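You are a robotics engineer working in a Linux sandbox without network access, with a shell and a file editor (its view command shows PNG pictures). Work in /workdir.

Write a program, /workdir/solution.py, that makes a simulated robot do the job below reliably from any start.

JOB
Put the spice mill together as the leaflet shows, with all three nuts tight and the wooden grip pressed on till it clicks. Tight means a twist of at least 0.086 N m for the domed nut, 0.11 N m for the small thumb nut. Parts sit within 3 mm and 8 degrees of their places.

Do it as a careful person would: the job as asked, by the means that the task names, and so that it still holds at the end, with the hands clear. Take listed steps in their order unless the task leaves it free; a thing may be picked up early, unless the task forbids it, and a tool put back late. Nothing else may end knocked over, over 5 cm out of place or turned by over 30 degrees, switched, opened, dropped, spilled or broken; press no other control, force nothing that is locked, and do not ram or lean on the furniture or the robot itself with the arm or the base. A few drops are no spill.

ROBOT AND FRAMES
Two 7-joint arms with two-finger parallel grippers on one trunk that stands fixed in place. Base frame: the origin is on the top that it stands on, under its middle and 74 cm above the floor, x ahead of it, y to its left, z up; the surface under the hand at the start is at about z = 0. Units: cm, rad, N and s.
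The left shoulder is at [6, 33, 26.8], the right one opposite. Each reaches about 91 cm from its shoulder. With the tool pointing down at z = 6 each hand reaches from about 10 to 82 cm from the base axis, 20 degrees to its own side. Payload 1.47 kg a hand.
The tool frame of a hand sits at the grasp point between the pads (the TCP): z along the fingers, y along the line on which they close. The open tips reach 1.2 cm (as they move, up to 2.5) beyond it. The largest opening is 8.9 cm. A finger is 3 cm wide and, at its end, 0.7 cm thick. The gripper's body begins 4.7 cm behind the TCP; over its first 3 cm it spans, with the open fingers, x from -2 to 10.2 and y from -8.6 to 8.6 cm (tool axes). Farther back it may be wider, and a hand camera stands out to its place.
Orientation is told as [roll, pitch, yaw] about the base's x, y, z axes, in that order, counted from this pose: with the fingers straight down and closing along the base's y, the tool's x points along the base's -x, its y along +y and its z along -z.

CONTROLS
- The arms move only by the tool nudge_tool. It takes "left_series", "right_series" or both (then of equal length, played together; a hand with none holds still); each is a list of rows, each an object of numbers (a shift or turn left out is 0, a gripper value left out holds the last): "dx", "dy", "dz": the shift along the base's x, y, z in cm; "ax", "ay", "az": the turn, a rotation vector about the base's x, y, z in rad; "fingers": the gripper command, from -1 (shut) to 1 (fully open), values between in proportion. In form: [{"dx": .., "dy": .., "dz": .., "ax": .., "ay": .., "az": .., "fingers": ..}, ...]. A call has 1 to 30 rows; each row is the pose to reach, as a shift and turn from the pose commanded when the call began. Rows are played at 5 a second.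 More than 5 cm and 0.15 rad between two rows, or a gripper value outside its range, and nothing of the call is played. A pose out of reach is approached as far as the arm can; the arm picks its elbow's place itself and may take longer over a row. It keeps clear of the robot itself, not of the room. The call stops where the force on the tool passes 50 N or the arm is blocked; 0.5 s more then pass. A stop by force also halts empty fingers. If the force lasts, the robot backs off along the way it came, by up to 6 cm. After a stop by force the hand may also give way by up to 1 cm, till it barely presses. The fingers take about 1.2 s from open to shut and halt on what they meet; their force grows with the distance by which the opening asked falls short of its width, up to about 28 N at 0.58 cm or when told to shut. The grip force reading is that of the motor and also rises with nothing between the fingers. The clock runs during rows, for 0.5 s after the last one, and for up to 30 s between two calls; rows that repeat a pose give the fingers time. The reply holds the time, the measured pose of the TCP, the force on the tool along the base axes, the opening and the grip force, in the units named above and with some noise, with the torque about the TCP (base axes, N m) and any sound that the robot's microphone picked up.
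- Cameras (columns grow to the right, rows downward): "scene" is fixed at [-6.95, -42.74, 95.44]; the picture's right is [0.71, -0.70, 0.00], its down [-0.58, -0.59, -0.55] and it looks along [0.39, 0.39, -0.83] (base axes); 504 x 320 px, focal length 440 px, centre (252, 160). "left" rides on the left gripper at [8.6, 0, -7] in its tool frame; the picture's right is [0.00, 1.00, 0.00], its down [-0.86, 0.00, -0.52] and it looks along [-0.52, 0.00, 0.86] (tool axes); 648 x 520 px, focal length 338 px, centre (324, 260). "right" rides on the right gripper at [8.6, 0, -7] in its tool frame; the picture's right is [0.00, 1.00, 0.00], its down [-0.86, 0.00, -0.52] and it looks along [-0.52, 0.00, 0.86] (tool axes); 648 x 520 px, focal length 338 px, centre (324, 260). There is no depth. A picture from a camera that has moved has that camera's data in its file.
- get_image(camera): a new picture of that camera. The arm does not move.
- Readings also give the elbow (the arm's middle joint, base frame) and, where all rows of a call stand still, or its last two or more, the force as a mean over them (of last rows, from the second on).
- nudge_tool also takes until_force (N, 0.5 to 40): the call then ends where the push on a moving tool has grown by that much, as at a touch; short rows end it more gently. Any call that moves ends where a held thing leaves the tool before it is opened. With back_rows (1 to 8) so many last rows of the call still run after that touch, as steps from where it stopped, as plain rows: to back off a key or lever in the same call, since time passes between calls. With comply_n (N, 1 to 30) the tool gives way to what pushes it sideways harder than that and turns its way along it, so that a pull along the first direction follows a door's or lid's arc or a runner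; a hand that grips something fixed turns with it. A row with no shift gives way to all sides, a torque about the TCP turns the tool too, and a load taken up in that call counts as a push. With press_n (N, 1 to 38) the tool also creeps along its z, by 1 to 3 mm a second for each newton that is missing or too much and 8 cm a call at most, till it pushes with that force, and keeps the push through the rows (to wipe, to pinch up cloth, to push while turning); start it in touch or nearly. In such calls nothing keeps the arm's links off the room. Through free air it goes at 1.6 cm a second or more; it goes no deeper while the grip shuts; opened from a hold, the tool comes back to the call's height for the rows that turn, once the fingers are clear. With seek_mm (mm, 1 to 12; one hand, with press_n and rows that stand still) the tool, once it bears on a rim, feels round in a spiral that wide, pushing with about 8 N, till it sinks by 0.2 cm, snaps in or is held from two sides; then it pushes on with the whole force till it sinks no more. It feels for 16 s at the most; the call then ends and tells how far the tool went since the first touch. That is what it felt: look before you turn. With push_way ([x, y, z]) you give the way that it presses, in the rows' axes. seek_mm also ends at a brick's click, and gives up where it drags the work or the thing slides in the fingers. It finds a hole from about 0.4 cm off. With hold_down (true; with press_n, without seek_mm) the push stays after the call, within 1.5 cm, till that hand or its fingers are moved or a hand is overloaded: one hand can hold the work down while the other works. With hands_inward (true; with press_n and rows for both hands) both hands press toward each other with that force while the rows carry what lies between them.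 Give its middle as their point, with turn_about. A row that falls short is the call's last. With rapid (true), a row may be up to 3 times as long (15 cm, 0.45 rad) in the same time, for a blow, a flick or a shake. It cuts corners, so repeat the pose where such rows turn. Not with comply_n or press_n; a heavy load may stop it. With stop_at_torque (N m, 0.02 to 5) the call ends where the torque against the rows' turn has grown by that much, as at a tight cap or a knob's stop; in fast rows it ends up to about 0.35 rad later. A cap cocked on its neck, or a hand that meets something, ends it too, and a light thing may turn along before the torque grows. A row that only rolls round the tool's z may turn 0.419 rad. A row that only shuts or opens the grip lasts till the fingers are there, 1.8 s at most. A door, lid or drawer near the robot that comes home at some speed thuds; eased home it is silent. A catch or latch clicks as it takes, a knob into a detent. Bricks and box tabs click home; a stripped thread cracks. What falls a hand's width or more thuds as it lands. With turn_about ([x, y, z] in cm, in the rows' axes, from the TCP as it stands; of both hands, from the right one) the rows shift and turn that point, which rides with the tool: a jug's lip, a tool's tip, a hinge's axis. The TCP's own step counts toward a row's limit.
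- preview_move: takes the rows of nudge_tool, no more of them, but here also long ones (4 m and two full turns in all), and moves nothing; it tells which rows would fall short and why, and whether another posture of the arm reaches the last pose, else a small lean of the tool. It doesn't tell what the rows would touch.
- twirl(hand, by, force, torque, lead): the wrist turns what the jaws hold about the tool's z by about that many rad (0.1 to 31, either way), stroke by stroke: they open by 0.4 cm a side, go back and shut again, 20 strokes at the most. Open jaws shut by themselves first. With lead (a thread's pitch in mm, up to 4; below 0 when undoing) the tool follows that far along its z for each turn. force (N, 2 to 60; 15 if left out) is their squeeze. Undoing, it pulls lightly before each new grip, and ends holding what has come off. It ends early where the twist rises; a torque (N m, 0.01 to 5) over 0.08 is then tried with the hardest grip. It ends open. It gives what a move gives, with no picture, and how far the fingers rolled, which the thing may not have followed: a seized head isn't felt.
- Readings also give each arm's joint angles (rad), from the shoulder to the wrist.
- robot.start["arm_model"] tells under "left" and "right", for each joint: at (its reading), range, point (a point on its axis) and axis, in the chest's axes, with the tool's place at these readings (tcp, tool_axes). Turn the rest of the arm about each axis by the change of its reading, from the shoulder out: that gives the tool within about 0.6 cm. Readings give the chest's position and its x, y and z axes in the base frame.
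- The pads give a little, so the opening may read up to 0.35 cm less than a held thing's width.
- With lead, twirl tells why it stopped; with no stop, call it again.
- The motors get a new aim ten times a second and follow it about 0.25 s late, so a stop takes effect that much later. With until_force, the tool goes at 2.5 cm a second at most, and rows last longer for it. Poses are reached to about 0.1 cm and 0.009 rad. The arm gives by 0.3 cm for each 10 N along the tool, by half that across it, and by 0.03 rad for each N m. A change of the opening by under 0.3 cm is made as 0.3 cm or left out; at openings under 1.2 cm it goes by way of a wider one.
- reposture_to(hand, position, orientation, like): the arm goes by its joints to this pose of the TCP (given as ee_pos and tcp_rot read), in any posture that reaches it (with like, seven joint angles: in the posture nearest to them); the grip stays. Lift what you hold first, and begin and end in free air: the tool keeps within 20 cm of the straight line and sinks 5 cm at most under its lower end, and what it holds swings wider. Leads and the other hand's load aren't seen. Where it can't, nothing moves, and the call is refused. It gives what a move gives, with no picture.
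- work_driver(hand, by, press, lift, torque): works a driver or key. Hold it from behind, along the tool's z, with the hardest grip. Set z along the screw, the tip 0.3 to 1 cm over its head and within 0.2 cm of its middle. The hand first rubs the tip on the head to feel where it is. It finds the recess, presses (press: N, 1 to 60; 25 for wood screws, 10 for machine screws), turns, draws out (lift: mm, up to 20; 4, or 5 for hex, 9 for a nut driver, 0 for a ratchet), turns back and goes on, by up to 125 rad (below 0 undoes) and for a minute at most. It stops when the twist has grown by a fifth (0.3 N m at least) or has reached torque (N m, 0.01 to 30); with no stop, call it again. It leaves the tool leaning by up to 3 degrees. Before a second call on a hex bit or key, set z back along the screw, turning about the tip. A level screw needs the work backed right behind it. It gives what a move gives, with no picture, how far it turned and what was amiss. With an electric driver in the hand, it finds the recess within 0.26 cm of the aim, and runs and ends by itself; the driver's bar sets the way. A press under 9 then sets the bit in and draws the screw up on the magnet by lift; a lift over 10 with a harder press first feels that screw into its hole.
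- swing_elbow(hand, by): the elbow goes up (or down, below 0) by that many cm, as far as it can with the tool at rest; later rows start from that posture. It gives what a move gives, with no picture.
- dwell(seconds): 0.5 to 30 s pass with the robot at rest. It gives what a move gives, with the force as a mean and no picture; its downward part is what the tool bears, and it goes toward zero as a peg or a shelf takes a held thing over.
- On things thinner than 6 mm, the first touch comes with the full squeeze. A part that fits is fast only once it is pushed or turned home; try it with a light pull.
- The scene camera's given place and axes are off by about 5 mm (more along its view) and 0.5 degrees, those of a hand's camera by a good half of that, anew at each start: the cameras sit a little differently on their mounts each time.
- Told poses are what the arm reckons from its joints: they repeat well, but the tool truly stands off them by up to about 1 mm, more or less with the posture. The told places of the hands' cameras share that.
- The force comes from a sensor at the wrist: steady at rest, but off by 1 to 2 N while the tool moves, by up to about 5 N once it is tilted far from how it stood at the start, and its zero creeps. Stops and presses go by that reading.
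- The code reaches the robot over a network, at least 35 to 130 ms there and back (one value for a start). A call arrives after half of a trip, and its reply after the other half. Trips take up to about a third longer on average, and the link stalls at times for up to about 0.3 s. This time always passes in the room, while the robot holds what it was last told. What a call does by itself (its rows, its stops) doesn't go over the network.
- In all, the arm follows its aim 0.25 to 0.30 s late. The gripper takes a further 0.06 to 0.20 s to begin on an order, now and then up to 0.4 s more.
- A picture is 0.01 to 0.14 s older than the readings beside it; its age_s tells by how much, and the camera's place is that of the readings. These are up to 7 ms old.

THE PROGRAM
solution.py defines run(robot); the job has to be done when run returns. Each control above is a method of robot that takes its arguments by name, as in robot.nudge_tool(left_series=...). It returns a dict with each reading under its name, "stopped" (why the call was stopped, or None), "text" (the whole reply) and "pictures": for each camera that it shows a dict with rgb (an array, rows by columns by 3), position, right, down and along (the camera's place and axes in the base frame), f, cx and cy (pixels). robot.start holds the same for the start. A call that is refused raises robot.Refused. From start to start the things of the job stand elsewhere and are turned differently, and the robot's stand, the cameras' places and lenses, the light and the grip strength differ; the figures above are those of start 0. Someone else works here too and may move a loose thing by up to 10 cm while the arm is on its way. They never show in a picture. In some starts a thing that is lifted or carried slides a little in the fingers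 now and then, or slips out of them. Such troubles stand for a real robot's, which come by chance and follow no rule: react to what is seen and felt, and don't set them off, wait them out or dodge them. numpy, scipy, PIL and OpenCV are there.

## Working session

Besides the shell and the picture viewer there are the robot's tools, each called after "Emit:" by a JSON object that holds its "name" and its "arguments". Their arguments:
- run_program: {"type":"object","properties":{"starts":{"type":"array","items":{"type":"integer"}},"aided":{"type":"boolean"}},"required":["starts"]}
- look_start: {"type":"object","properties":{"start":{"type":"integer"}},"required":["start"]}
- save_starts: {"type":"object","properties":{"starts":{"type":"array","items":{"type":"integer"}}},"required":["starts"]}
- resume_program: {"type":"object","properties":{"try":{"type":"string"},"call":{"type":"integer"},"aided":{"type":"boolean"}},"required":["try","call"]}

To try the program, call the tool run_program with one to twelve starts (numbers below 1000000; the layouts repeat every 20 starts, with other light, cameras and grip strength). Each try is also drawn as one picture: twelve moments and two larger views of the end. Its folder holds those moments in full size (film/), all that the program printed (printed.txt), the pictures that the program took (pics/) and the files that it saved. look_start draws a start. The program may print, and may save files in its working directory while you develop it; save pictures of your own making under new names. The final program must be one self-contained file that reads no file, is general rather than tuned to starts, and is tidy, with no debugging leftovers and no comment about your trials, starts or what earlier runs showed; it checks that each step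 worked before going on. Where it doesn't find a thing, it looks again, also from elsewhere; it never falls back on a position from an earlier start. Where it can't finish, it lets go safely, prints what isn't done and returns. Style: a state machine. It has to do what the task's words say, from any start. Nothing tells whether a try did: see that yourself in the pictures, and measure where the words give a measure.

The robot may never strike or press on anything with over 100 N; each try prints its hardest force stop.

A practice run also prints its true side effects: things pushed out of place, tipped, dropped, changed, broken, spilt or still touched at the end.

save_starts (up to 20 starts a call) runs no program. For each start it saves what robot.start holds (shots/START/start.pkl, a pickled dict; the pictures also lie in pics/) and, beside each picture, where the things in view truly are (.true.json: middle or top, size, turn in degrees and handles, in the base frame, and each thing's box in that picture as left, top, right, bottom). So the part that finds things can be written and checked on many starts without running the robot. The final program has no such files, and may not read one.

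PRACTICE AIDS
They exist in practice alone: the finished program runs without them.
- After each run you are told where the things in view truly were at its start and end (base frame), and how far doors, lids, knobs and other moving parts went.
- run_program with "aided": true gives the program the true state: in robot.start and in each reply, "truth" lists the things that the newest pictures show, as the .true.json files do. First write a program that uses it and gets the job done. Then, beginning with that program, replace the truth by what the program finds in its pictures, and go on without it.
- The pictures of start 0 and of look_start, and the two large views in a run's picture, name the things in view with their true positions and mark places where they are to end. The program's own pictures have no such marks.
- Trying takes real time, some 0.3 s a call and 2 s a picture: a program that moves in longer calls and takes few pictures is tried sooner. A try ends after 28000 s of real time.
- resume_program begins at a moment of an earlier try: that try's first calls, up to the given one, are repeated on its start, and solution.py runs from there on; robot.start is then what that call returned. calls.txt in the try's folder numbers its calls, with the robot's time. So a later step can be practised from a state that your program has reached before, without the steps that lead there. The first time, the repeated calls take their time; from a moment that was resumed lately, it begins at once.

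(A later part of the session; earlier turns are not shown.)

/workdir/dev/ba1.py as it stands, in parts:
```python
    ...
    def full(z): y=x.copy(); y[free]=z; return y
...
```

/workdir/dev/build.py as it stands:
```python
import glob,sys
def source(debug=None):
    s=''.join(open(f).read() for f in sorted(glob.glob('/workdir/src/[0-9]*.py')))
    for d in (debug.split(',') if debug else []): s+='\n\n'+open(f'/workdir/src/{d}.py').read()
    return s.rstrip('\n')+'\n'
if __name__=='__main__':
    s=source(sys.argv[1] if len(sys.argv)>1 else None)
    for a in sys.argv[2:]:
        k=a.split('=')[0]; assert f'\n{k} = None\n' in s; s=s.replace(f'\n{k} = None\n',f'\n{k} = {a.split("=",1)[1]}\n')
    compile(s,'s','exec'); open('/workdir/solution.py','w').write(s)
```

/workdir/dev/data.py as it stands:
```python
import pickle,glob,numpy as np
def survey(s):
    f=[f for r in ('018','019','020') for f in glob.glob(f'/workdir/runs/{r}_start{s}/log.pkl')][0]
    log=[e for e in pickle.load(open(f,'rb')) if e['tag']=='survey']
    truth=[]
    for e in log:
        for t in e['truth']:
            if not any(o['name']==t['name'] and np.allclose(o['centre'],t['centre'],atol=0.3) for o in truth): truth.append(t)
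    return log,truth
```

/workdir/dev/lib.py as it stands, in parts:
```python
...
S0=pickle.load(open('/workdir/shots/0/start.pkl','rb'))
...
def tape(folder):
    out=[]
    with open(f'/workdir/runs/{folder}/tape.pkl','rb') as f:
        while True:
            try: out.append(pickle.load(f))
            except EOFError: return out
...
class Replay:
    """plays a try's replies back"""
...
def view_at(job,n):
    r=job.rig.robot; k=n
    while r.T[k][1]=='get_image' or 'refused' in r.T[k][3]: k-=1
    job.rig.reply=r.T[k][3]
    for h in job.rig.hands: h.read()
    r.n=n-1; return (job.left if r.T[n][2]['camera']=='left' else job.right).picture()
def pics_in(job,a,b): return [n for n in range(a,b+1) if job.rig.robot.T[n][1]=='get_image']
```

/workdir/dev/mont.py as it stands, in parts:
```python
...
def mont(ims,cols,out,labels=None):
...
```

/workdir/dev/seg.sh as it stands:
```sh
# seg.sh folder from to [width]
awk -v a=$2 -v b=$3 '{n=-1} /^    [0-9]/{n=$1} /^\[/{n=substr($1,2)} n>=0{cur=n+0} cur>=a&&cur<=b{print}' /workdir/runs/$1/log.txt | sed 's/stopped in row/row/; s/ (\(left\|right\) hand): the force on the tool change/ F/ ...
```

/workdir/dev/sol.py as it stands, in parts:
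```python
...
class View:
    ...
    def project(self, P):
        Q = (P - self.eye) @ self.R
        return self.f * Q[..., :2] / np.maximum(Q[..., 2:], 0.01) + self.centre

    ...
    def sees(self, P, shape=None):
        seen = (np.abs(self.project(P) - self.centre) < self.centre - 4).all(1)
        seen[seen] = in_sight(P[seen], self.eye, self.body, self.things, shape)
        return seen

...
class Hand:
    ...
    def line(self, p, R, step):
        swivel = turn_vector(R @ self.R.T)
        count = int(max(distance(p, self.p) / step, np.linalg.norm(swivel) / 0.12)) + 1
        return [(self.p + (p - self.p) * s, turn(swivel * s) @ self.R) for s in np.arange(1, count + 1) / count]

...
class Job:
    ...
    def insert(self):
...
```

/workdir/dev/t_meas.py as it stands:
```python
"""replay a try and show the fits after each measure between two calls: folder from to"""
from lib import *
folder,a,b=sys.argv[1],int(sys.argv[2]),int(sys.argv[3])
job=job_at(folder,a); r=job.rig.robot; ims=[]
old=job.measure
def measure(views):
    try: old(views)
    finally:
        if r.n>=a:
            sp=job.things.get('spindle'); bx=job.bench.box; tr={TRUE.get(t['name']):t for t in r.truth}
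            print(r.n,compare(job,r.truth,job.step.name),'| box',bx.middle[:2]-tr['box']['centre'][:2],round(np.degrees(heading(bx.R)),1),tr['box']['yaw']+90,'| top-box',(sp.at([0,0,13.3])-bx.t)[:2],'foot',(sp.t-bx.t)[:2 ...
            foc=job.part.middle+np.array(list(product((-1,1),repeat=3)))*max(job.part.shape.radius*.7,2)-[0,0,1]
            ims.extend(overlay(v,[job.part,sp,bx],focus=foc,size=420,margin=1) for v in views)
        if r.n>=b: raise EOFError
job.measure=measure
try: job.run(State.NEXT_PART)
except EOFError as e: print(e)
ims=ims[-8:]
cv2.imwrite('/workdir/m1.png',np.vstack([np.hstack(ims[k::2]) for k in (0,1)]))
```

View /workdir/m1.png

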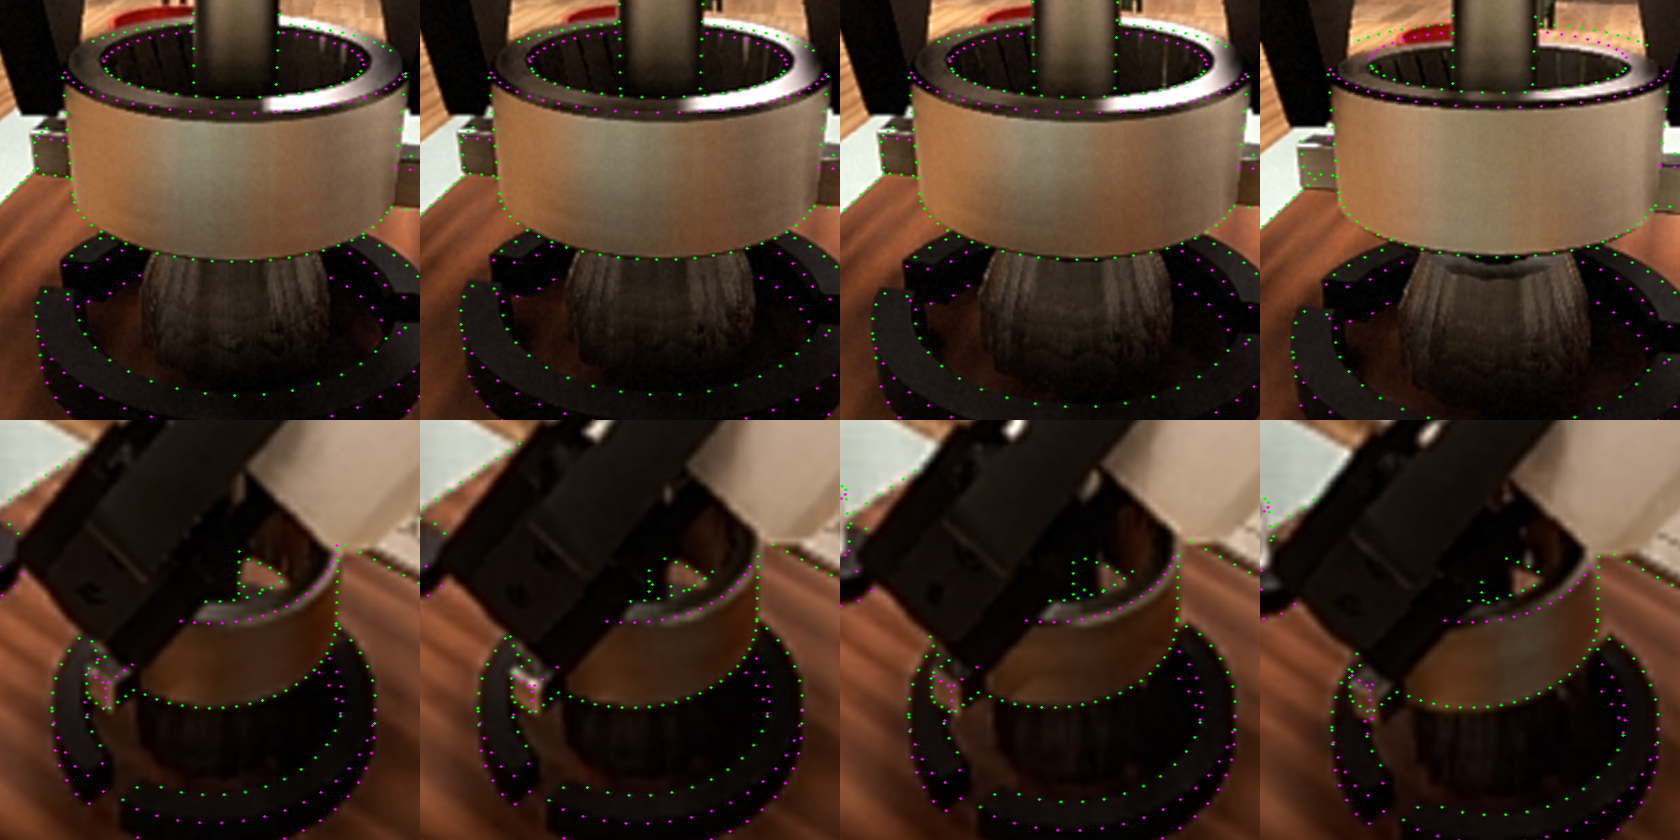

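```bash
cd /workdir; export OMP_NUM_THREADS=1 OPENBLAS_NUM_THREADS=1; python dev/t_meas.py 028_start34 826 849 | cut -c1-200; bash dev/seg.sh 028_start34 803 821 135 | grep "=>"; python - <<'EOF'
import cv2
a=cv2.imread('/workdir/m1.png'); cv2.imwrite('/workdir/m1.png',cv2.resize(a,None,fx=.8,fy=.8,interpolation=cv2.INTER_AREA))
EOF
```

```text
827 washer at [35.73  2.14 21.99] tilt 0 yaw -69 | err [ 0.03 -0.26 -0.01] tilt 0 yaw 19 | box [-0.04  0.12] 6.0 6.0 | top-box [ 0.04 -0.18] foot [-0.   -0.31] true mid [0. 0.] 0.6
831 washer at [35.88  2.2  18.8 ] tilt 0 yaw -69 | err [ 0.08 -0.7  -0.2 ] tilt 0 yaw 20 | box [-0.05  0.11] 6.1 6.0 | top-box [ 0.02 -0.17] foot [ 0.   -0.28] true mid [0. 0.] 0.51
834 washer at [35.72  2.51 18.99] tilt 0 yaw -69 | err [ 0.02 -0.69 -0.21] tilt 0 yaw 20 | box [-0.06  0.1 ] 6.1 6.0 | top-box [ 0.01 -0.09] foot [-0.01 -0.2 ] true mid [0. 0.] 0.6
849 washer at [35.6   3.27 19.3 ] tilt 5 yaw -69 | err [-0.   -0.03  0.  ] tilt 6 yaw 30 | box [-0.05  0.11] 6.0 6.0 | top-box [ 0.08 -0.12] foot [ 0.03 -0.24] true mid [ 0.  -0.1] 0.57

  => NEXT_PART cpu 0.6 crank at [36.21 -1.72 16.93] tilt 6 yaw -84 | err [ 0.01 -0.02  0.13] tilt 6 yaw 6
  => FIND cpu 0.0
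  => CHOOSE cpu 0.6 washer at [ 22.49 -15.04   1.94] tilt 0 yaw -88 | err [-0.01 -0.04 -0.06] tilt 0 yaw 0
  => GRASP cpu 2.6 right seat True cost 1.3 x 0.0 lean -0.39 aside 0 depth 0.4 open 3.0 drop 0.00
  => CARRY cpu 0.1 washer at [ 22.53 -15.02   5.36] tilt 0 yaw -88 | err [ 0.03 -0.02  3.36] tilt 0 yaw 0
```

View /workdir/m1.png

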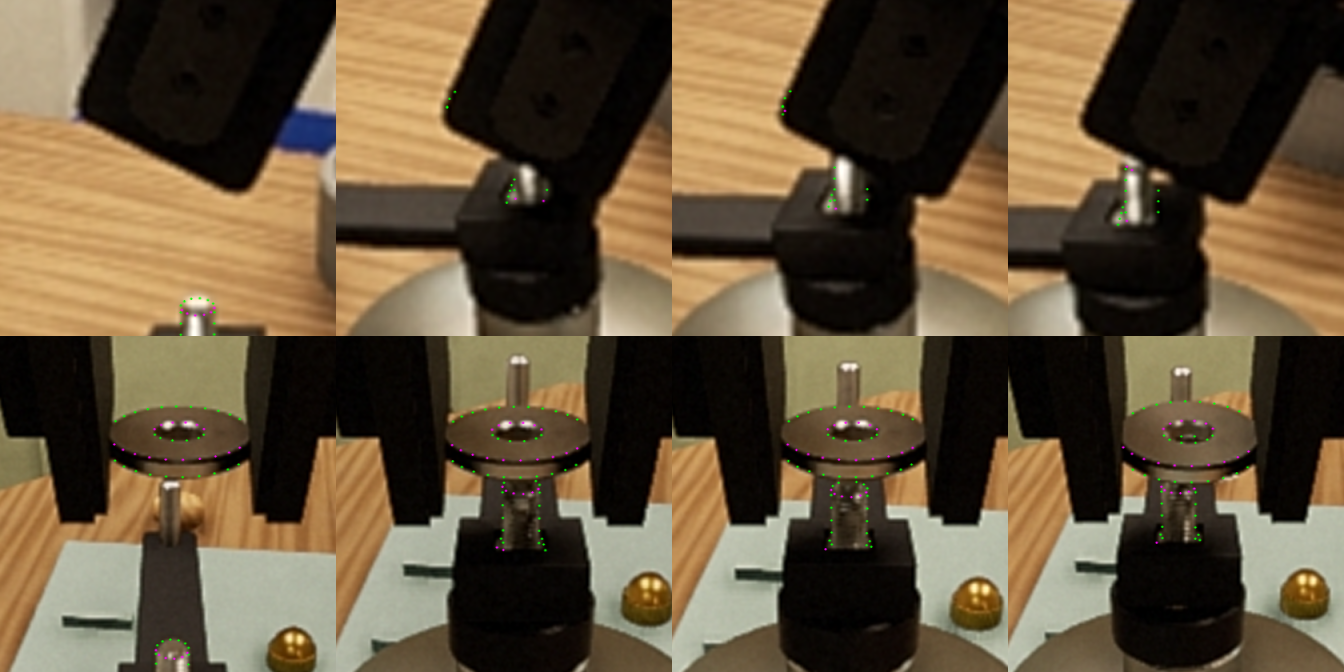

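```bash
cd /workdir; bash dev/seg.sh 028_start32 29 92 130 | grep -v "^[0-9]* . reposture" | cut -c1-150; bash dev/seg.sh 028_start36 29 60 130 | grep -v "^[0-9]* . reposture" | grep "=>\|uf=2.5\|HEARD"
```

```text
  => SQUARE_BOX cpu 28.9
 box at [30.53  6.9   4.76] tilt 0 yaw 155 | err [ 0.03 -0.1  -0.04] tilt 0 yaw 155
 hopper at [22.84 36.99  3.47] tilt 0 yaw 90 | err [-0.16 -0.01  0.17] tilt 0 yaw 90
 drawer at [20.44 25.48  2.46] tilt 1 yaw 0 | err [-0.16 -0.02  0.06] tilt 0 yaw 0
 cover at [ 28.05 -26.84   2.19] tilt 1 yaw 21 | err [-0.05 -0.04  0.09] tilt 0 yaw 195
 crank at [ 42.58 -17.32   1.92] tilt 12 yaw -69 | err [-0.02 -0.02  0.12] tilt 13 yaw 21
 spindle at [36.3  24.31  7.45] tilt 0 yaw 0 | err [-0.2   0.01  0.05] tilt 0 yaw 0
 washer at [ 17.37 -10.     1.96] tilt 0 yaw 0 | err [-0.13  0.   -0.04] tilt 0 yaw 0
 ring at [36.34 38.54  1.9 ] tilt 1 yaw -0 | err [-0.16  0.04  0.1 ] tilt 0 yaw 0
 cone at [35.78 28.32  1.8 ] tilt 0 yaw -17 | err [-0.12  0.02 -0.  ] tilt 0 yaw 228
 collar at [ 27.32 -17.27   1.3 ] tilt 0 yaw 3 | err [-0.08 -0.07 -0.  ] tilt 0 yaw -71
 domed nut at [ 31.98 -11.32   1.99] tilt 1 yaw 24 | err [-0.12 -0.02  0.09] tilt 0 yaw 249
 left thumb nut at [ 14.98 -27.28   1.79] tilt 1 yaw -30 | err [-0.12 -0.08 -0.01] tilt 0 yaw 1
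 right thumb nut at [  4.83 -20.39   1.  ] tilt 0 yaw 13 | err [-0.17 -0.09  0.  ] tilt 0 yaw 46
 grip at [ 36.01 -29.42   1.55] tilt 10 yaw 2 | err [-0.09 -0.02 -0.15] tilt 143 yaw -27
[29 44s] SQUARE_BOX 
33 l 2  p 30.53,6.84,15.34 r -0.00,0.00,-2.62 w 7.77 F 0.0,0.3,0.3 Tz -0.010
35 l 20 uf=5 p 30.56,6.94,9.39 r -0.00,0.00,-2.62 w 7.77 F -0.2,0.4,0.5 Tz 0.000
36 l 2  p 30.57,6.91,9.42 r -0.00,0.00,-2.62 w 6.41 F -1.4,2.0,1.9 Tz 0.070
37 l 3  p 30.48,7.08,9.41 r -0.00,-0.00,-2.62 w 6.41 F -2.2,1.4,-1.3 Tz 0.030
38 l 18  p 30.52,7.04,9.33 r 0.01,0.00,1.80 w 6.35 F 0.0,0.2,-7.6 Tz 0.000
39 l 2  p 30.54,7.06,9.18 r 0.01,0.00,1.80 w 7.77 F -0.1,0.3,0.2 Tz 0.000
40 l 6  p 30.53,7.08,17.50 r 0.00,0.00,1.80 w 7.77 F 0.0,0.3,0.3 Tz -0.010
42 l 2  p 31.62,1.31,23.78 r 0.00,-0.09,1.75 w 0.55 F -0.2,0.3,0.3 Tz -0.020
  => SQUARE_BOX cpu 0.3 box at [30.42  6.89  4.76] tilt 0 yaw 63 | err [-0.18 -0.11 -0.04] tilt 0 yaw 63
[45 104s] SQUARE_BOX 
47 l 2  p 30.43,6.90,15.39 r 0.00,-0.00,-2.62 w 7.77 F 0.1,-0.1,0.1 Tz -0.010
49 l 21 uf=5 p 30.35,6.90,9.34 r 0.00,-0.00,-2.62 w 7.77 F 0.0,0.2,0.4 Tz 0.000
50 l 2  p 30.38,6.85,9.37 r 0.00,-0.00,-2.62 w 6.41 F 0.0,0.1,0.3 Tz 0.010
51 l 3  p 30.37,6.95,9.37 r 0.00,-0.00,-2.62 w 6.41 F 0.5,-2.0,0.2 Tz -0.010
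52 l 13  p 30.48,7.03,9.34 r -0.00,-0.00,2.45 w 6.32 F -0.2,0.5,-2.4 Tz 0.000
53 l 2  p 30.38,7.04,9.44 r -0.00,0.00,2.45 w 7.80 F -0.2,0.4,0.1 Tz 0.000
54 l 6  p 30.43,7.01,17.46 r -0.00,0.00,2.45 w 7.80 F -0.1,0.4,0.1 Tz -0.010
56 l 2  p 35.60,3.23,23.75 r 0.00,-0.08,2.44 w 0.55 F -0.2,0.6,0.3 Tz 0.000
  => SQUARE_BOX cpu 0.3 box at [30.41  6.92  4.76] tilt 0 yaw 2 | err [-0.29  0.02 -0.04] tilt 0 yaw 9
[59 131s] SQUARE_BOX 
  => NEXT_PART cpu 0.0 box at [30.41  6.92  4.76] tilt 0 yaw 2 | err [-0.29  0.02 -0.04] tilt 0 yaw 9
[59 131s] NEXT_PART 
  => FIND cpu 0.0
[59 131s] FIND drawer
  => CHOOSE cpu 1.3 drawer at [20.44 25.53  2.39] tilt 0 yaw -0 | err [-0.16  0.03 -0.01] tilt 0 yaw 0
[63 135s] CHOOSE drawer
  => GRASP cpu 12.2 left seat False cost 5.1 x -2.4 lean -0.59 aside 0 depth 0.6 open 7.3 drop 0.00
[63 135s] GRASP drawer
64 l 3  p 19.55,16.63,16.05 r -0.01,-0.48,1.40 w 0.55 F 0.3,-0.1,1.1 Tz 0.030
66 l 5  p 18.93,25.49,9.25 r 0.00,-0.58,3.13 w 0.55 F -0.3,2.0,-0.5 Tz 0.170
67 l 2  p 18.93,25.49,9.24 r 0.00,-0.58,3.13 w 7.31 F -0.1,1.8,-0.5 Tz 0.150
69 l 3  p 18.93,25.49,9.36 r 0.00,-0.58,3.13 w 7.31 F -0.3,2.0,-0.3 Tz 0.170
70 l 22 uf=4 p 18.96,25.50,3.97 r 0.00,-0.59,3.13 w 7.31 F -0.1,2.0,0.0 Tz 0.180
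71 l 2  p 18.97,25.49,3.98 r 0.00,-0.59,3.13 w 5.60 F -0.2,1.8,-0.1 Tz 0.170
72 l 11 uf=12 p 19.00,25.47,7.46 r -0.00,-0.59,3.13 w 5.60 F -0.3,2.1,-1.1 Tz 0.170
  => SET_DOWN cpu 0.1 drawer at [20.49 25.46  5.87] tilt 0 yaw -0 | err [-0.11 -0.04  3.47] tilt 0 yaw 0
[72 166s] SET_DOWN drawer
73 l 13  p 18.97,25.45,33.97 r 0.00,-0.59,3.13 w 5.60 F -0.3,2.1,-0.9 Tz 0.170
76 l 12  p 41.91,-43.51,9.01 r -0.00,0.98,1.57 w 5.60 F 1.7,1.2,-1.1 Tz -0.280
77 l 27 uf=2.5 p 42.01,-43.43,3.87 r -0.00,0.98,1.57 w 5.60 F 1.7,1.5,-1.4 Tz -0.270
78 l 2  p 42.01,-43.43,3.86 r -0.00,0.98,1.57 w 6.84 F 1.6,1.4,-0.9 Tz -0.260 HEARD thud
79 l 5  p 42.08,-43.43,8.80 r -0.00,0.98,1.57 w 6.84 F 1.6,1.5,-0.8 Tz -0.260
  => FIND cpu 0.1 drawer at [ 42.  -45.    5.5] tilt 90 yaw -27 | err [ 21.4 -70.5   3.1] tilt 0 yaw 0
[79 186s] FIND drawer
80 l 8  p 42.05,-43.45,22.01 r -0.00,0.98,1.57 w 6.84 F 1.6,1.2,-0.8 Tz -0.260
  => SEARCH cpu 1.4 drawer: unknown
[86 197s] SEARCH drawer
  => SQUARE_BOX cpu 28.8
  => NEXT_PART cpu 0.0 box at [31.92  6.96  4.76] tilt 0 yaw 2 | err [-0.08 -0.04 -0.04] tilt 0 yaw 2
  => FIND cpu 0.0
  => CHOOSE cpu 1.5 drawer at [20.49 25.73  2.4 ] tilt 0 yaw -1 | err [-0.11  0.23  0.  ] tilt 0 yaw 0
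  => GRASP cpu 6.9 left seat False cost 2.5 x -2.4 lean -0.39 aside 0 depth 0.6 open 7.3 drop 0.00
  => SET_DOWN cpu 0.1 drawer at [20.5  25.58  5.88] tilt 0 yaw -1 | err [-0.1   0.08  3.48] tilt 0 yaw 0
46 l 27 uf=2.5 p 17.01,11.77,3.36 r 0.00,-0.39,1.58 w 5.62 F -0.2,0.0,-0.1 Tz 0.000 STOP row 27 Fd
  => FIND cpu 0.1 drawer at [17.  10.   1.6] tilt 0 yaw -90 | err [ -3.6 -15.5  -0.8] tilt 0 yaw 0
```

```bash
cd /workdir; export OMP_NUM_THREADS=1 OPENBLAS_NUM_THREADS=1; python - <<'EOF'
import sys; sys.path.insert(0,'dev')
from lib import *
# top view of the table from the survey pictures of some layouts
ims=[]
for s in (20,32,38,29):
    f=f'028_start{s}'; r=Replay(f,0); job=Job(r); r.T[0]=(0,'start',{},S0)
    x,y=np.meshgrid(np.arange(80,-25,-.5),np.arange(100,-100,-.5),indexing='ij'); P=np.c_[x.ravel(),y.ravel(),np.zeros(x.size)]
    acc=np.zeros((len(P),3)); best=np.full(len(P),1e9)
    for n in pics_in(job,1,29):
        v=view_at(job,n); ok=v.sees(P); d=np.linalg.norm(P-v.eye,axis=1); ok&=d<best; best[ok]=d[ok]
        uv=v.project(P[ok]).round().astype(int); acc[ok]=v.rgb[uv[:,1],uv[:,0],::-1]
    im=acc.reshape(*x.shape,3).astype(np.uint8).copy()
    for yy in range(-80,81,20): cv2.line(im,((100-yy)*2,0),((100-yy)*2,6),(0,255,255)); cv2.putText(im,str(yy),((100-yy)*2-8,16),0,.3,(0,255,255))
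    for xx in range(-20,80,20): cv2.putText(im,str(xx),(0,(80-xx)*2),0,.3,(0,255,255))
    ims.append(cv2.resize(im,None,fx=1.5,fy=1.5))
mont(ims,2,'m1.png',[20,32,38,29])
EOF
```

```text
(no output)
```

View /workdir/m1.png

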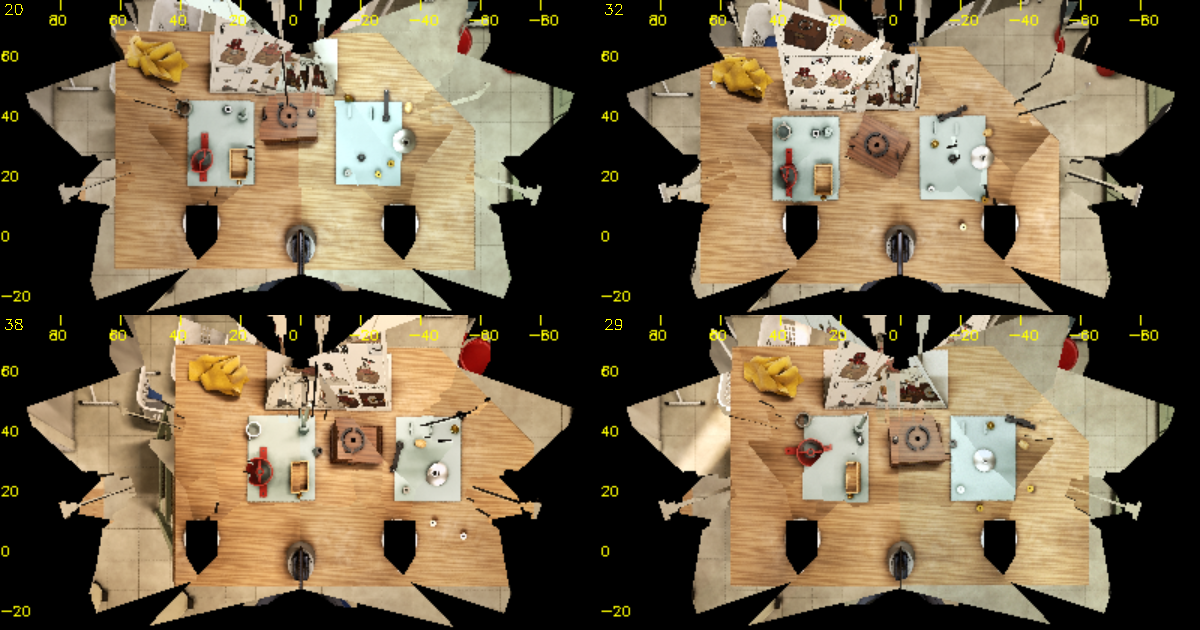

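```bash
cd /workdir; bash dev/seg.sh 028_start33 295 318 135 | cut -c1-125; grep -n "passed its limit" runs/028_start33/log.txt | cut -c1-150;  grep -B3 -A1 "passed its" runs/028_start33/log.txt | cut -c1-150 | tail -6; echo; grep -B2 "passed its" runs/028_start37/log.txt | cut -c1-130; echo; grep -B4 "passed its" runs/028_start30/log.txt | cut -c1-130 | head -6
```

```text
295 r 3  p 33.85,8.77,23.64 r 0.00,-0.00,-0.40 w 2.20 F -0.3,0.3,-0.9 Tz 0.000
296 r 26 uf=3 p 33.80,8.68,13.41 r -0.00,-0.00,-0.40 w 2.20 F -0.2,0.2,-0.5 Tz 0.000
299 r 3  p 33.90,8.68,13.36 r 0.01,0.00,-0.41 w 2.20 F -0.5,0.0,-0.8 Tz 0.000
  => INSERT cpu 0.2 left thumb nut at [33.7   8.82 11.13] tilt 0 yaw 97 | err [-0.1   0.12  0.23] tilt 3 yaw 11
[299 575s] INSERT left thumb nut
300 r 12 uf=3 p 33.92,8.72,12.98 r 0.01,0.00,-0.41 w 2.20 F -0.3,0.1,0.1 Tz -0.010 STOP row 5 Fd
  => START_THREAD cpu 0.0 left thumb nut at [33.72  8.86 10.75] tilt 0 yaw 97 | err [-0.08  0.16 -0.15] tilt 3 yaw 11
[300 576s] START_THREAD left thumb nut
301 r 18 press_n=4 p 33.61,8.77,12.44 r 0.01,0.01,-2.45 w 2.16 F -0.2,-0.3,3.5 Tz 0.010
302 r 3  p 33.61,8.77,12.44 r 0.01,0.01,-2.45 w 2.16 F 2.1,0.5,2.3 Tz -0.020
303 r 3  p 33.61,8.76,12.44 r 0.01,0.01,-2.45 w 2.16 F 3.5,2.2,-1.5 Tz -0.020
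304 r 3  p 33.47,8.76,12.45 r 0.01,0.00,-2.45 w 2.16 F 2.5,3.0,-4.4 Tz 0.010
  => SCREW cpu 0.0 left thumb nut at [33.83  8.9  10.21] tilt 0 yaw -21 | err [ 0.03  0.2  -0.69] tilt 3 yaw 11
[304 584s] SCREW left thumb nut
305 r 8  p 36.94,6.59,12.26 r -0.12,-0.01,-1.66 w 2.88 F 0.6,-1.3,-2.2 Tz -0.010 STOP row 6 (left hand): the force on the too
306 nudge_tool REFUSED row 1 steps farther than a row can; nothing moved
  => TROUBLE refused: row 1 steps farther than a row can; nothing moved cpu 0.0 left thumb nut at [33.83  8.9  10.21] tilt 0 
[306 586s] RECOVER left thumb nut
307 l 2  p 37.59,19.06,22.41 r -0.04,-0.65,-2.11 w 0.79 F -1.8,-1.0,-0.4 Tz -0.180
308 l 10 uf=8 p 37.78,19.04,27.39 r -0.04,-0.65,-2.11 w 0.79 F 0.9,-1.5,-0.6 Tz -0.150
309 r 2  p 37.11,6.63,12.41 r -0.07,0.00,-1.61 w 3.67 F -0.1,0.0,-0.5 Tz 0.010
310 r 11 uf=8 p 37.50,6.46,17.16 r -0.07,-0.01,-1.61 w 3.67 F -0.5,-1.5,-5.4 Tz 0.020
  => SCREW cpu 0.0 left thumb nut at [33.83  8.9  10.21] tilt 0 yaw -21 | err [ 0.03  0.2  -0.69] tilt 3 yaw 11
[310 594s] SCREW left thumb nut
311 r 7  p 37.53,6.60,28.31 r -0.07,0.00,-1.61 w 3.67 F -0.5,0.2,-0.5 Tz 0.000
312 r reposture_to  p 33.79,8.85,28.05 r 0.00,0.00,-0.40 w 3.67 F -0.3,0.0,-0.3 Tz 0.000
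313 r 7  p 33.92,8.86,17.62 r 0.00,0.00,-0.41 w 3.67 F -0.5,0.0,-0.3 Tz 0.000
314 r 2  p 33.92,8.87,17.64 r 0.00,0.00,-0.41 w 3.67 F -0.4,0.2,-0.5 Tz 0.000
315 r 20 uf=4 p 33.83,8.92,12.63 r -0.00,0.00,-0.41 w 3.67 F -0.6,0.0,-0.4 Tz 0.000
316 r 4  p 33.83,8.92,12.72 r -0.00,0.00,-0.41 w 0.00 F -0.3,0.1,-0.2 Tz 0.000
317 r 5 sat=0.1 p 33.78,8.94,12.59 r 0.00,0.00,-2.45 w 0.00 F -0.1,0.2,-0.6 Tz 0.000
318 r 8  p 33.83,8.92,12.62 r 0.00,-0.00,-0.41 w 0.00 F -0.4,0.0,-0.5 Tz 0.000


  => CHECK cpu 0.0 left thumb nut at [31.85  9.47  9.5 ] tilt 0 yaw 110 | err [-0.15  0.07 -1.4 ] tilt 1 yaw 233
[329 632s] CHECK left thumb nut
    330 l 2  p 41.38,17.35,22.85 r 0.01,-0.63,-2.44 w 0.00 F 0.1,1.4,0.8 Tz 0.070
    331 l 5  p 41.53,17.64,27.69 r 0.00,-0.62,-2.44 w 0.00 F 4.9,4.8,-8.6 Tz 0.070
    332 l reposture_to  p 37.05,19.27,30.83 r -0.05,-0.43,-2.01 w 0.00 F 0.3,0.1,2.6 Tz -0.030 STOP stopped (left hand): the force
  => TROUBLE the left arm did not get there: stopped (left hand): the force on the tool passed its limit at 61 N (the readings are
```

```bash
cd /workdir; bash dev/seg.sh 028_start38 41 60 125; bash dev/seg.sh 028_start38 288 296 125; python - <<'EOF'
import pickle
f=open('/workdir/runs/028_start38/tape.pkl','rb')
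while True:
    try: n,c,a,r=pickle.load(f)
    except EOFError: break
    if 'out of reach' in r.get('text',''): print(n,r['left_joint angles'],r['left_ee_pos'],[l for l in r['text'].split('\n') if 'reach' in l][0][:200])
EOF
```

```text
41 l 22 uf=4 p 23.22,0.59,4.21 r 0.00,0.00,0.00 w 7.32 F 0.0,0.0,0.1 Tz 0.000
42 l 2  p 23.26,0.55,4.25 r -0.00,-0.00,0.00 w 5.60 F 0.1,0.2,0.7 Tz 0.020
43 l 11 uf=12 p 23.22,0.65,7.75 r -0.00,-0.00,0.00 w 5.60 F 0.0,0.2,-0.7 Tz -0.010
  => CARRY cpu 0.2 drawer at [25.62  0.65  5.9 ] tilt 0 yaw 0 | err [0.02 0.15 3.5 ] tilt 0 yaw 0
[43 99s] CARRY drawer
44 l 13  p 23.29,0.63,33.98 r -0.00,-0.00,0.00 w 5.60 F 0.2,-0.1,-0.5 Tz -0.010
45 l reposture_to  p 27.57,-10.97,21.77 r -0.00,0.00,-0.01 w 5.60 F -0.1,-0.1,-0.5 Tz -0.010
46 l reposture_to  p 21.98,-17.80,34.07 r 0.00,-0.00,-0.02 w 5.60 F -0.3,0.2,-0.3 Tz 0.000
47 l 10  p 22.03,-17.78,26.81 r 0.00,-0.00,-0.03 w 5.60 F 0.0,0.2,-0.3 Tz 0.000
48 l 5  p 22.03,-17.74,34.06 r 0.00,-0.00,-0.03 w 5.60 F 0.0,0.3,-0.4 Tz -0.020
49 l reposture_to  p 26.20,-20.27,19.31 r -0.00,0.01,-0.03 w 5.60 F -0.1,0.4,-0.5 Tz -0.010
50 l reposture_to  p 22.03,-17.76,34.07 r -0.00,0.00,-0.03 w 5.60 F 0.4,0.1,-0.1 Tz 0.000
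51 l 10  p 22.01,-17.79,26.95 r 0.00,0.00,-0.03 w 5.60 F -0.1,0.3,-0.2 Tz -0.010
  => TROUBLE the left arm fell short cpu 0.1 drawer at [ 24.41 -17.85  25.1 ] tilt 0 yaw -1 | err [ -1.19 -18.35  22.7 ] tilt
[51 112s] RECOVER drawer
  => CARRY cpu 0.0 drawer at [ 24.41 -17.85  25.1 ] tilt 0 yaw -1 | err [ -1.19 -18.35  22.7 ] tilt 0 yaw 0
[51 112s] CARRY drawer
52 l 5  p 21.99,-17.79,34.04 r 0.00,0.00,-0.03 w 5.60 F -0.2,-0.3,-0.4 Tz 0.000
53 l reposture_to  p 28.82,-18.67,17.56 r 0.08,-0.07,0.01 w 5.60 F -0.1,0.3,-1.0 Tz -0.020
54 l reposture_to  p 22.06,-17.79,34.02 r 0.00,0.00,-0.03 w 5.60 F -0.2,0.2,-0.4 Tz -0.010
55 l 10  p 22.02,-17.80,26.86 r 0.00,0.00,-0.03 w 5.60 F 0.1,0.0,-0.4 Tz 0.000
56 l 5  p 22.00,-17.76,34.04 r 0.00,0.00,-0.03 w 5.60 F 0.1,0.0,-0.5 Tz 0.000
57 l reposture_to  p 27.25,-18.73,22.79 r 0.07,-0.07,0.01 w 5.60 F -0.1,-0.1,-0.7 Tz 0.000
58 l reposture_to  p 29.73,-18.37,12.67 r 0.07,-0.07,0.00 w 5.60 F 0.0,0.3,-0.5 Tz -0.010
59 l reposture_to  p 21.99,-17.81,34.03 r 0.00,0.00,-0.03 w 5.60 F -0.3,0.0,-0.6 Tz 0.000
60 l 10  p 22.02,-17.76,26.86 r 0.00,0.00,-0.03 w 5.60 F 0.0,0.1,-0.5 Tz 0.000
  => TROUBLE the left arm fell short cpu 0.0 drawer at [ 24.42 -17.82  25.01] tilt 0 yaw -2 | err [ -1.18 -18.32  22.61] tilt
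[60 124s] RECOVER drawer
  => SET_DOWN cpu 0.6 drawer at [ 24.42 -17.82  25.01] tilt 0 yaw -2 | err [ -1.18 -18.32  22.61] tilt 0 yaw 0
[60 124s] SET_DOWN drawer
288 l reposture_to  p 41.53,-0.75,20.16 r 0.00,0.01,0.55 w 0.00 F 0.0,-0.4,0.0 Tz 0.000
289 l 2  p 41.52,-0.89,20.01 r 0.00,0.01,0.55 w 2.88 F -0.2,-0.2,0.2 Tz 0.010
291 l 3  p 41.56,-0.50,20.13 r -0.00,-0.01,0.55 w 2.88 F -0.3,-0.1,0.1 Tz 0.010
292 l 30 uf=4 p 41.55,-0.60,12.79 r -0.00,-0.01,0.55 w 2.88 F -0.2,-0.2,0.4 Tz 0.010
293 l 1 uf=4 p 41.58,-0.58,12.94 r -0.00,-0.01,0.55 w 2.88 F -0.6,0.0,0.3 Tz 0.000
294 l 2  p 41.58,-0.58,12.93 r -0.00,-0.01,0.55 w 1.20 F -0.3,0.0,0.2 Tz 0.000
295 l 11 uf=12 p 41.55,-0.53,16.47 r -0.00,-0.01,0.55 w 1.20 F -0.1,-0.3,-0.8 Tz -0.010
  => CARRY cpu 0.1 spindle at [41.57 -0.54 10.96] tilt 0 yaw 2 | err [0.07 0.16 3.56] tilt 0 yaw 0
[295 578s] CARRY spindle
296 l 7  p 41.50,-0.54,27.97 r -0.00,-0.01,0.55 w 1.20 F -0.2,-0.3,-0.8 Tz 0.010
47 [1.21, 0.192, 0.063, 1.689, -0.016, 1.262, -1.895] [22.03, -17.78, 26.81] left hand out of reach, approached as far as the arm can: row 4 (row 4: the arm would meet the other arm; short by 2.4 cm and 0.0 rad)
51 [1.183, 0.19, 0.093, 1.689, -0.017, 1.264, -1.89] [22.01, -17.79, 26.95] left hand out of reach, approached as far as the arm can: row 4 (row 4: the arm would meet the other arm; short by 2.5 cm and 0.0 rad)
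55 [1.213, 0.19, 0.059, 1.689, -0.012, 1.262, -1.894] [22.02, -17.8, 26.86] left hand out of reach, approached as far as the arm can: row 4 (row 4: the arm would meet the other arm; short by 2.4 cm and 0.0 rad)
60 [1.204, 0.19, 0.066, 1.689, -0.014, 1.265, -1.895] [22.02, -17.76, 26.86] left hand out of reach, approached as far as the arm can: row 4 (row 4: the arm would meet the other arm; short by 2.4 cm and 0.0 rad)
164 [1.548, 0.129, -0.213, 1.658, -0.168, 1.307, -1.794] [21.69, -17.65, 31.61] left hand out of reach, approached as far as the arm can: row 2 (row 2: the arm would meet the other arm; short by 2.4 cm and 0.0 rad)
168 [1.548, 0.131, -0.213, 1.658, -0.168, 1.307, -1.794] [21.69, -17.66, 31.58] left hand out of reach, approached as far as the arm can: row 2 (row 2: the arm would meet the other arm; short by 2.4 cm and 0.0 rad)
```

```bash
cd /workdir; bash dev/seg.sh 028_start20 1106 1123 125 | grep -v "^\["; echo; bash dev/seg.sh 028_start23 790 830 125 | grep -v "^\[" | tail -32; echo;  bash dev/seg.sh 028_start25 478 520 125 | grep -v "^\[" | head -26
```

```text
1106 r 3  p 36.95,-2.67,21.43 r -0.08,1.10,1.96 w 2.60 F 1.3,-0.8,1.1 Tz -0.100
  => INSERT cpu 0.8 grip at [37.95 -4.63 20.61] tilt 2 yaw -79 | err [ 0.05  0.07 -0.09] tilt 3 yaw 147
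1107 r 19 uf=3 p 36.89,-2.58,20.52 r -0.08,1.10,1.96 w 2.60 F 1.1,-0.1,1.4 Tz -0.070 STOP row 8 Fd
1108 r 10 press_n=4.1 p 36.87,-2.58,20.47 r -0.09,1.10,1.96 w 2.60 F 1.0,0.7,4.1 Tz -0.060
1109 r 12 uf=3 p 36.91,-2.65,18.98 r -0.08,1.10,1.96 w 2.60 F 1.2,-0.6,2.4 Tz -0.100 STOP row 12 F
  => PRESS_ON cpu 0.0 grip at [37.91 -4.6  18.16] tilt 2 yaw -79 | err [ 0.01  0.1  -2.54] tilt 3 yaw 147
1110 r 9 uf=10 p 36.98,-2.64,18.98 r -0.10,1.11,1.94 w 2.60 F 0.9,-0.7,3.2 Tz -0.070 STOP row 8 Fd
1111 r 11 uf=16 p 37.01,-2.62,18.89 r -0.09,1.11,1.95 w 2.60 F 0.9,-0.7,3.8 Tz -0.090 STOP row 10 F
1112 r 13 uf=22 p 36.90,-2.61,18.78 r -0.11,1.11,1.94 w 2.60 F 0.5,-0.2,4.4 Tz -0.070 STOP row 12 F
  => RELEASE cpu 0.0 grip at [37.92 -4.56 17.97] tilt 3 yaw -78 | err [ 0.02  0.14 -2.73] tilt 3 yaw 147
1113 r 2  p 36.86,-2.65,18.74 r -0.09,1.10,1.96 w 3.40 F 1.8,0.3,3.9 Tz -0.140
1114 r 7 uf=5 p 36.92,-2.65,21.20 r -0.08,1.10,1.96 w 3.40 F 1.2,-0.8,1.2 Tz -0.100
1115 r 2  p 36.92,-2.65,21.19 r -0.08,1.10,1.96 w 5.41 F 1.2,-0.7,1.2 Tz -0.100
1116 r 4  p 36.92,-2.70,24.25 r -0.08,1.10,1.96 w 5.41 F 1.3,-0.9,0.9 Tz -0.100
  => CHECK cpu 0.0 grip at [37.92 -4.56 17.97] tilt 3 yaw -78 | err [ 0.02  0.14 -2.73] tilt 3 yaw 147
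1119 l reposture_to  p 43.19,37.29,32.74 r 0.24,-0.40,-2.35 w 0.00 F -0.8,0.8,0.5 Tz 0.050
1120 l reposture_to  p 20.00,54.96,32.01 r 0.00,0.00,-2.15 w 0.00 F -0.4,1.0,0.7 Tz -0.010
  => PRESS_ON cpu 0.5 grip at [37.81 -4.69 18.02] tilt 3 yaw -78 | err [-0.09  0.01 -0.28] tilt 1 yaw 152
1121 r 12  p 37.77,-4.75,26.28 r -0.00,0.01,1.96 w 5.41 F 0.3,-0.4,-0.1 Tz 0.010
1122 r 2  p 37.75,-4.71,26.27 r 0.00,0.00,1.96 w 0.00 F 0.5,-0.5,0.0 Tz 0.010
1123 r 23 uf=3 p 37.72,-4.76,22.47 r 0.00,0.00,1.96 w 0.00 F 0.2,-0.6,0.8 Tz 0.000 STOP row 22 F

  => LINE_UP cpu 0.7 grip at [34.62  3.   23.62] tilt 1 yaw 160 | err [ 0.12 -0.    0.02] tilt 1 yaw -65
792 r 3  p 36.37,1.81,24.41 r 0.05,0.97,-0.57 w 2.61 F 1.0,-1.9,-0.4 Tz -0.130
793 r 8 uf=3 p 36.35,1.73,21.48 r 0.05,0.97,-0.57 w 2.61 F 1.4,-2.2,-0.4 Tz -0.110
796 r 3  p 36.32,1.82,21.52 r 0.05,0.96,-0.57 w 2.61 F 1.3,-2.0,-0.1 Tz -0.100
  => INSERT cpu 0.6 grip at [34.53  3.11 20.68] tilt 2 yaw 160 | err [ 0.03  0.11 -0.02] tilt 1 yaw -65
797 r 19 uf=3 p 36.40,1.80,20.64 r 0.05,0.96,-0.57 w 2.61 F 1.2,-2.4,-0.3 Tz -0.100 STOP row 8 Fd
798 r 10 press_n=2.9 p 36.31,1.87,20.15 r 0.05,0.96,-0.57 w 2.61 F 1.4,-1.7,-0.4 Tz -0.050
799 r 10 uf=3 p 36.41,1.81,19.16 r 0.05,0.96,-0.57 w 2.61 F 1.3,-2.5,0.6 Tz -0.110 STOP row 9 Fd
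  => PRESS_ON cpu 0.0 grip at [34.62  3.1  18.32] tilt 2 yaw 160 | err [ 0.12  0.1  -2.38] tilt 1 yaw -65
800 r 9 uf=10 p 36.45,1.78,19.11 r 0.06,0.97,-0.56 w 2.61 F 0.9,-2.0,1.3 Tz -0.110 STOP row 8 Fd
801 r 11 uf=16 p 36.57,1.79,18.64 r 0.07,0.97,-0.55 w 2.61 F 0.4,-5.5,12.8 Tz -0.020
802 r 13 uf=22 p 36.56,1.84,17.54 r 0.08,0.97,-0.54 w 2.61 F 0.9,-5.4,16.0 Tz -0.040
  => RELEASE cpu 0.0 grip at [34.77  3.14 16.72] tilt 3 yaw 160 | err [ 0.27  0.14 -3.98] tilt 1 yaw -65
803 r 2  p 36.62,1.83,17.75 r 0.08,0.97,-0.54 w 3.48 F 1.1,-2.0,-0.4 Tz -0.110
804 r 7 uf=5 p 36.31,1.89,19.31 r 0.06,0.96,-0.56 w 3.48 F 1.2,-1.8,-0.2 Tz -0.100
805 r 2  p 36.31,1.89,19.31 r 0.06,0.96,-0.56 w 5.49 F 1.0,-2.0,-0.5 Tz -0.130
806 r 4  p 36.40,1.82,22.28 r 0.06,0.96,-0.56 w 5.49 F 1.0,-2.0,-0.4 Tz -0.130
  => CHECK cpu 0.0 grip at [34.77  3.14 16.72] tilt 3 yaw 160 | err [ 0.27  0.14 -3.98] tilt 1 yaw -65
809 l reposture_to  p 19.94,55.00,31.96 r 0.01,-0.00,-2.15 w 0.00 F -0.5,0.3,0.1 Tz -0.010
  => PRESS_ON cpu 0.5 grip at [34.52  3.09 18.13] tilt 2 yaw 159 | err [ 0.02  0.09 -0.17] tilt 2 yaw -66
810 r 11  p 34.48,3.10,26.36 r 0.00,0.00,-0.56 w 5.49 F 0.3,-0.7,-0.2 Tz -0.010
811 r 2  p 34.48,3.10,26.34 r 0.00,0.00,-0.56 w 0.00 F 0.1,-1.1,0.2 Tz -0.010
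812 r 23 uf=3 p 34.42,3.11,22.49 r 0.00,0.00,-0.56 w 0.00 F 0.2,-1.3,1.4 Tz -0.010 STOP row 22 F
813 r 10 uf=14 p 34.59,3.16,22.33 r 0.01,0.00,-0.57 w 0.00 F 0.0,-3.3,13.1 Tz -0.010
814 r 13 uf=22 p 34.95,3.08,22.33 r 0.02,-0.01,-0.57 w 0.00 F -0.3,-1.6,3.7 Tz 0.000 STOP row 13 F HEARD snap
815 r 5  p 34.92,3.08,27.20 r 0.02,-0.01,-0.57 w 0.00 F 0.5,-1.1,0.4 Tz -0.010
  => CHECK cpu 0.0 grip at [34.52  3.09 18.13] tilt 2 yaw 159 | err [ 0.02  0.09 -0.17] tilt 2 yaw -66
  => NEXT_PART cpu 0.3 grip at [35.17  3.04 17.77] tilt 4 yaw 164 | err [ 0.07  0.04 -0.33] tilt 2 yaw -64
  => FINISH cpu 0.0
817 r reposture_to  p 41.98,-35.06,31.33 r 0.01,-0.00,-2.36 w 0.00 F 0.3,-1.1,-0.2 Tz 0.000
818 r reposture_to  p 20.09,-55.03,31.96 r 0.00,0.00,2.15 w 0.00 F 0.6,-1.0,0.1 Tz -0.010

480 l 3  p 40.05,-4.83,13.78 r -0.01,0.00,2.58 w 2.12 F -0.6,-0.3,-1.1 Tz 0.000
  => INSERT cpu 0.4 right thumb nut at [39.63 -4.63 11.22] tilt 0 yaw -167 | err [-0.17  0.17  0.02] tilt 1 yaw -16
481 l 13 uf=3 p 40.04,-4.82,12.95 r -0.01,0.00,2.58 w 2.12 F -0.6,-0.5,-0.1 Tz 0.000 STOP row 8 Fd 
  => START_THREAD cpu 0.0 right thumb nut at [39.62 -4.62 10.39] tilt 0 yaw -167 | err [-0.18  0.18 -0.81] tilt 1 yaw -16
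482 l 18 press_n=4 p 39.16,-5.04,12.93 r -0.01,-0.00,0.54 w 2.12 F -1.3,-0.2,3.1 Tz 0.000
483 l 3  p 39.21,-5.01,12.93 r -0.01,0.00,0.54 w 2.12 F -1.4,-1.0,2.1 Tz 0.000
484 l 3  p 39.28,-4.91,13.01 r -0.01,-0.00,0.54 w 2.12 F -0.4,0.1,-0.5 Tz 0.000
485 l 3  p 39.26,-4.91,13.23 r -0.01,-0.00,0.54 w 2.12 F -0.6,-0.5,-1.0 Tz -0.010
486 l 3  p 39.25,-4.85,13.38 r -0.01,-0.00,0.54 w 2.12 F -0.9,-0.1,-0.8 Tz 0.000
487 l 3  p 39.24,-4.88,13.57 r -0.01,-0.00,0.54 w 2.12 F -0.9,-0.1,-1.0 Tz 0.000
488 l 3  p 39.22,-4.88,14.12 r -0.01,-0.00,0.54 w 2.12 F -0.7,0.0,-1.0 Tz -0.010
  => LINE_UP cpu 0.0 right thumb nut at [39.6  -4.59 11.56] tilt 0 yaw 76 | err [-0.2   0.21  0.36] tilt 1 yaw -16
489 l 19  p 40.08,-4.87,14.11 r 0.00,0.00,2.57 w 2.12 F -0.4,-0.1,-1.1 Tz 0.000
490 l 2 uf=3 p 39.91,-4.88,13.70 r 0.00,0.00,2.56 w 2.12 F -0.4,-0.3,-0.9 Tz 0.000
493 l 3  p 40.06,-4.86,13.73 r 0.00,0.00,2.57 w 2.12 F -0.6,-0.3,-0.7 Tz 0.000
  => INSERT cpu 0.3 right thumb nut at [39.63 -4.69 11.19] tilt 0 yaw -168 | err [-0.17  0.11 -0.11] tilt 1 yaw -16
494 l 13 uf=3 p 40.07,-4.87,12.93 r 0.00,0.00,2.57 w 2.12 F -0.2,-0.5,-0.3 Tz 0.000 STOP row 8 Fd 
  => START_THREAD cpu 0.0 right thumb nut at [39.64 -4.7  10.39] tilt 0 yaw -168 | err [-0.16  0.1  -0.91] tilt 1 yaw -16
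495 l 18 press_n=4 p 39.24,-5.04,12.93 r 0.00,0.00,0.53 w 2.12 F -2.5,0.3,3.8 Tz 0.010
496 l 3  p 39.29,-4.99,12.93 r -0.00,0.00,0.53 w 2.12 F -1.5,-1.3,2.2 Tz 0.000
497 l 3  p 39.27,-4.94,13.04 r 0.00,0.00,0.53 w 2.12 F -0.6,-0.2,-0.9 Tz 0.000
498 l 3  p 39.25,-4.94,13.25 r 0.00,0.00,0.53 w 2.12 F -0.7,-0.2,-1.0 Tz 0.000
499 l 3  p 39.26,-4.93,13.39 r 0.00,0.00,0.53 w 2.12 F -0.6,-0.3,-0.7 Tz 0.000
500 l 3  p 39.27,-4.92,13.56 r 0.00,0.00,0.53 w 2.12 F -0.9,-0.1,-0.7 Tz 0.000
501 l 3  p 39.23,-4.88,14.12 r 0.00,0.00,0.53 w 2.12 F -0.6,0.0,-0.9 Tz 0.000
  => LINE_UP cpu 0.0 right thumb nut at [39.58 -4.57 11.58] tilt 0 yaw 76 | err [-0.22  0.23  0.28] tilt 1 yaw -16
```

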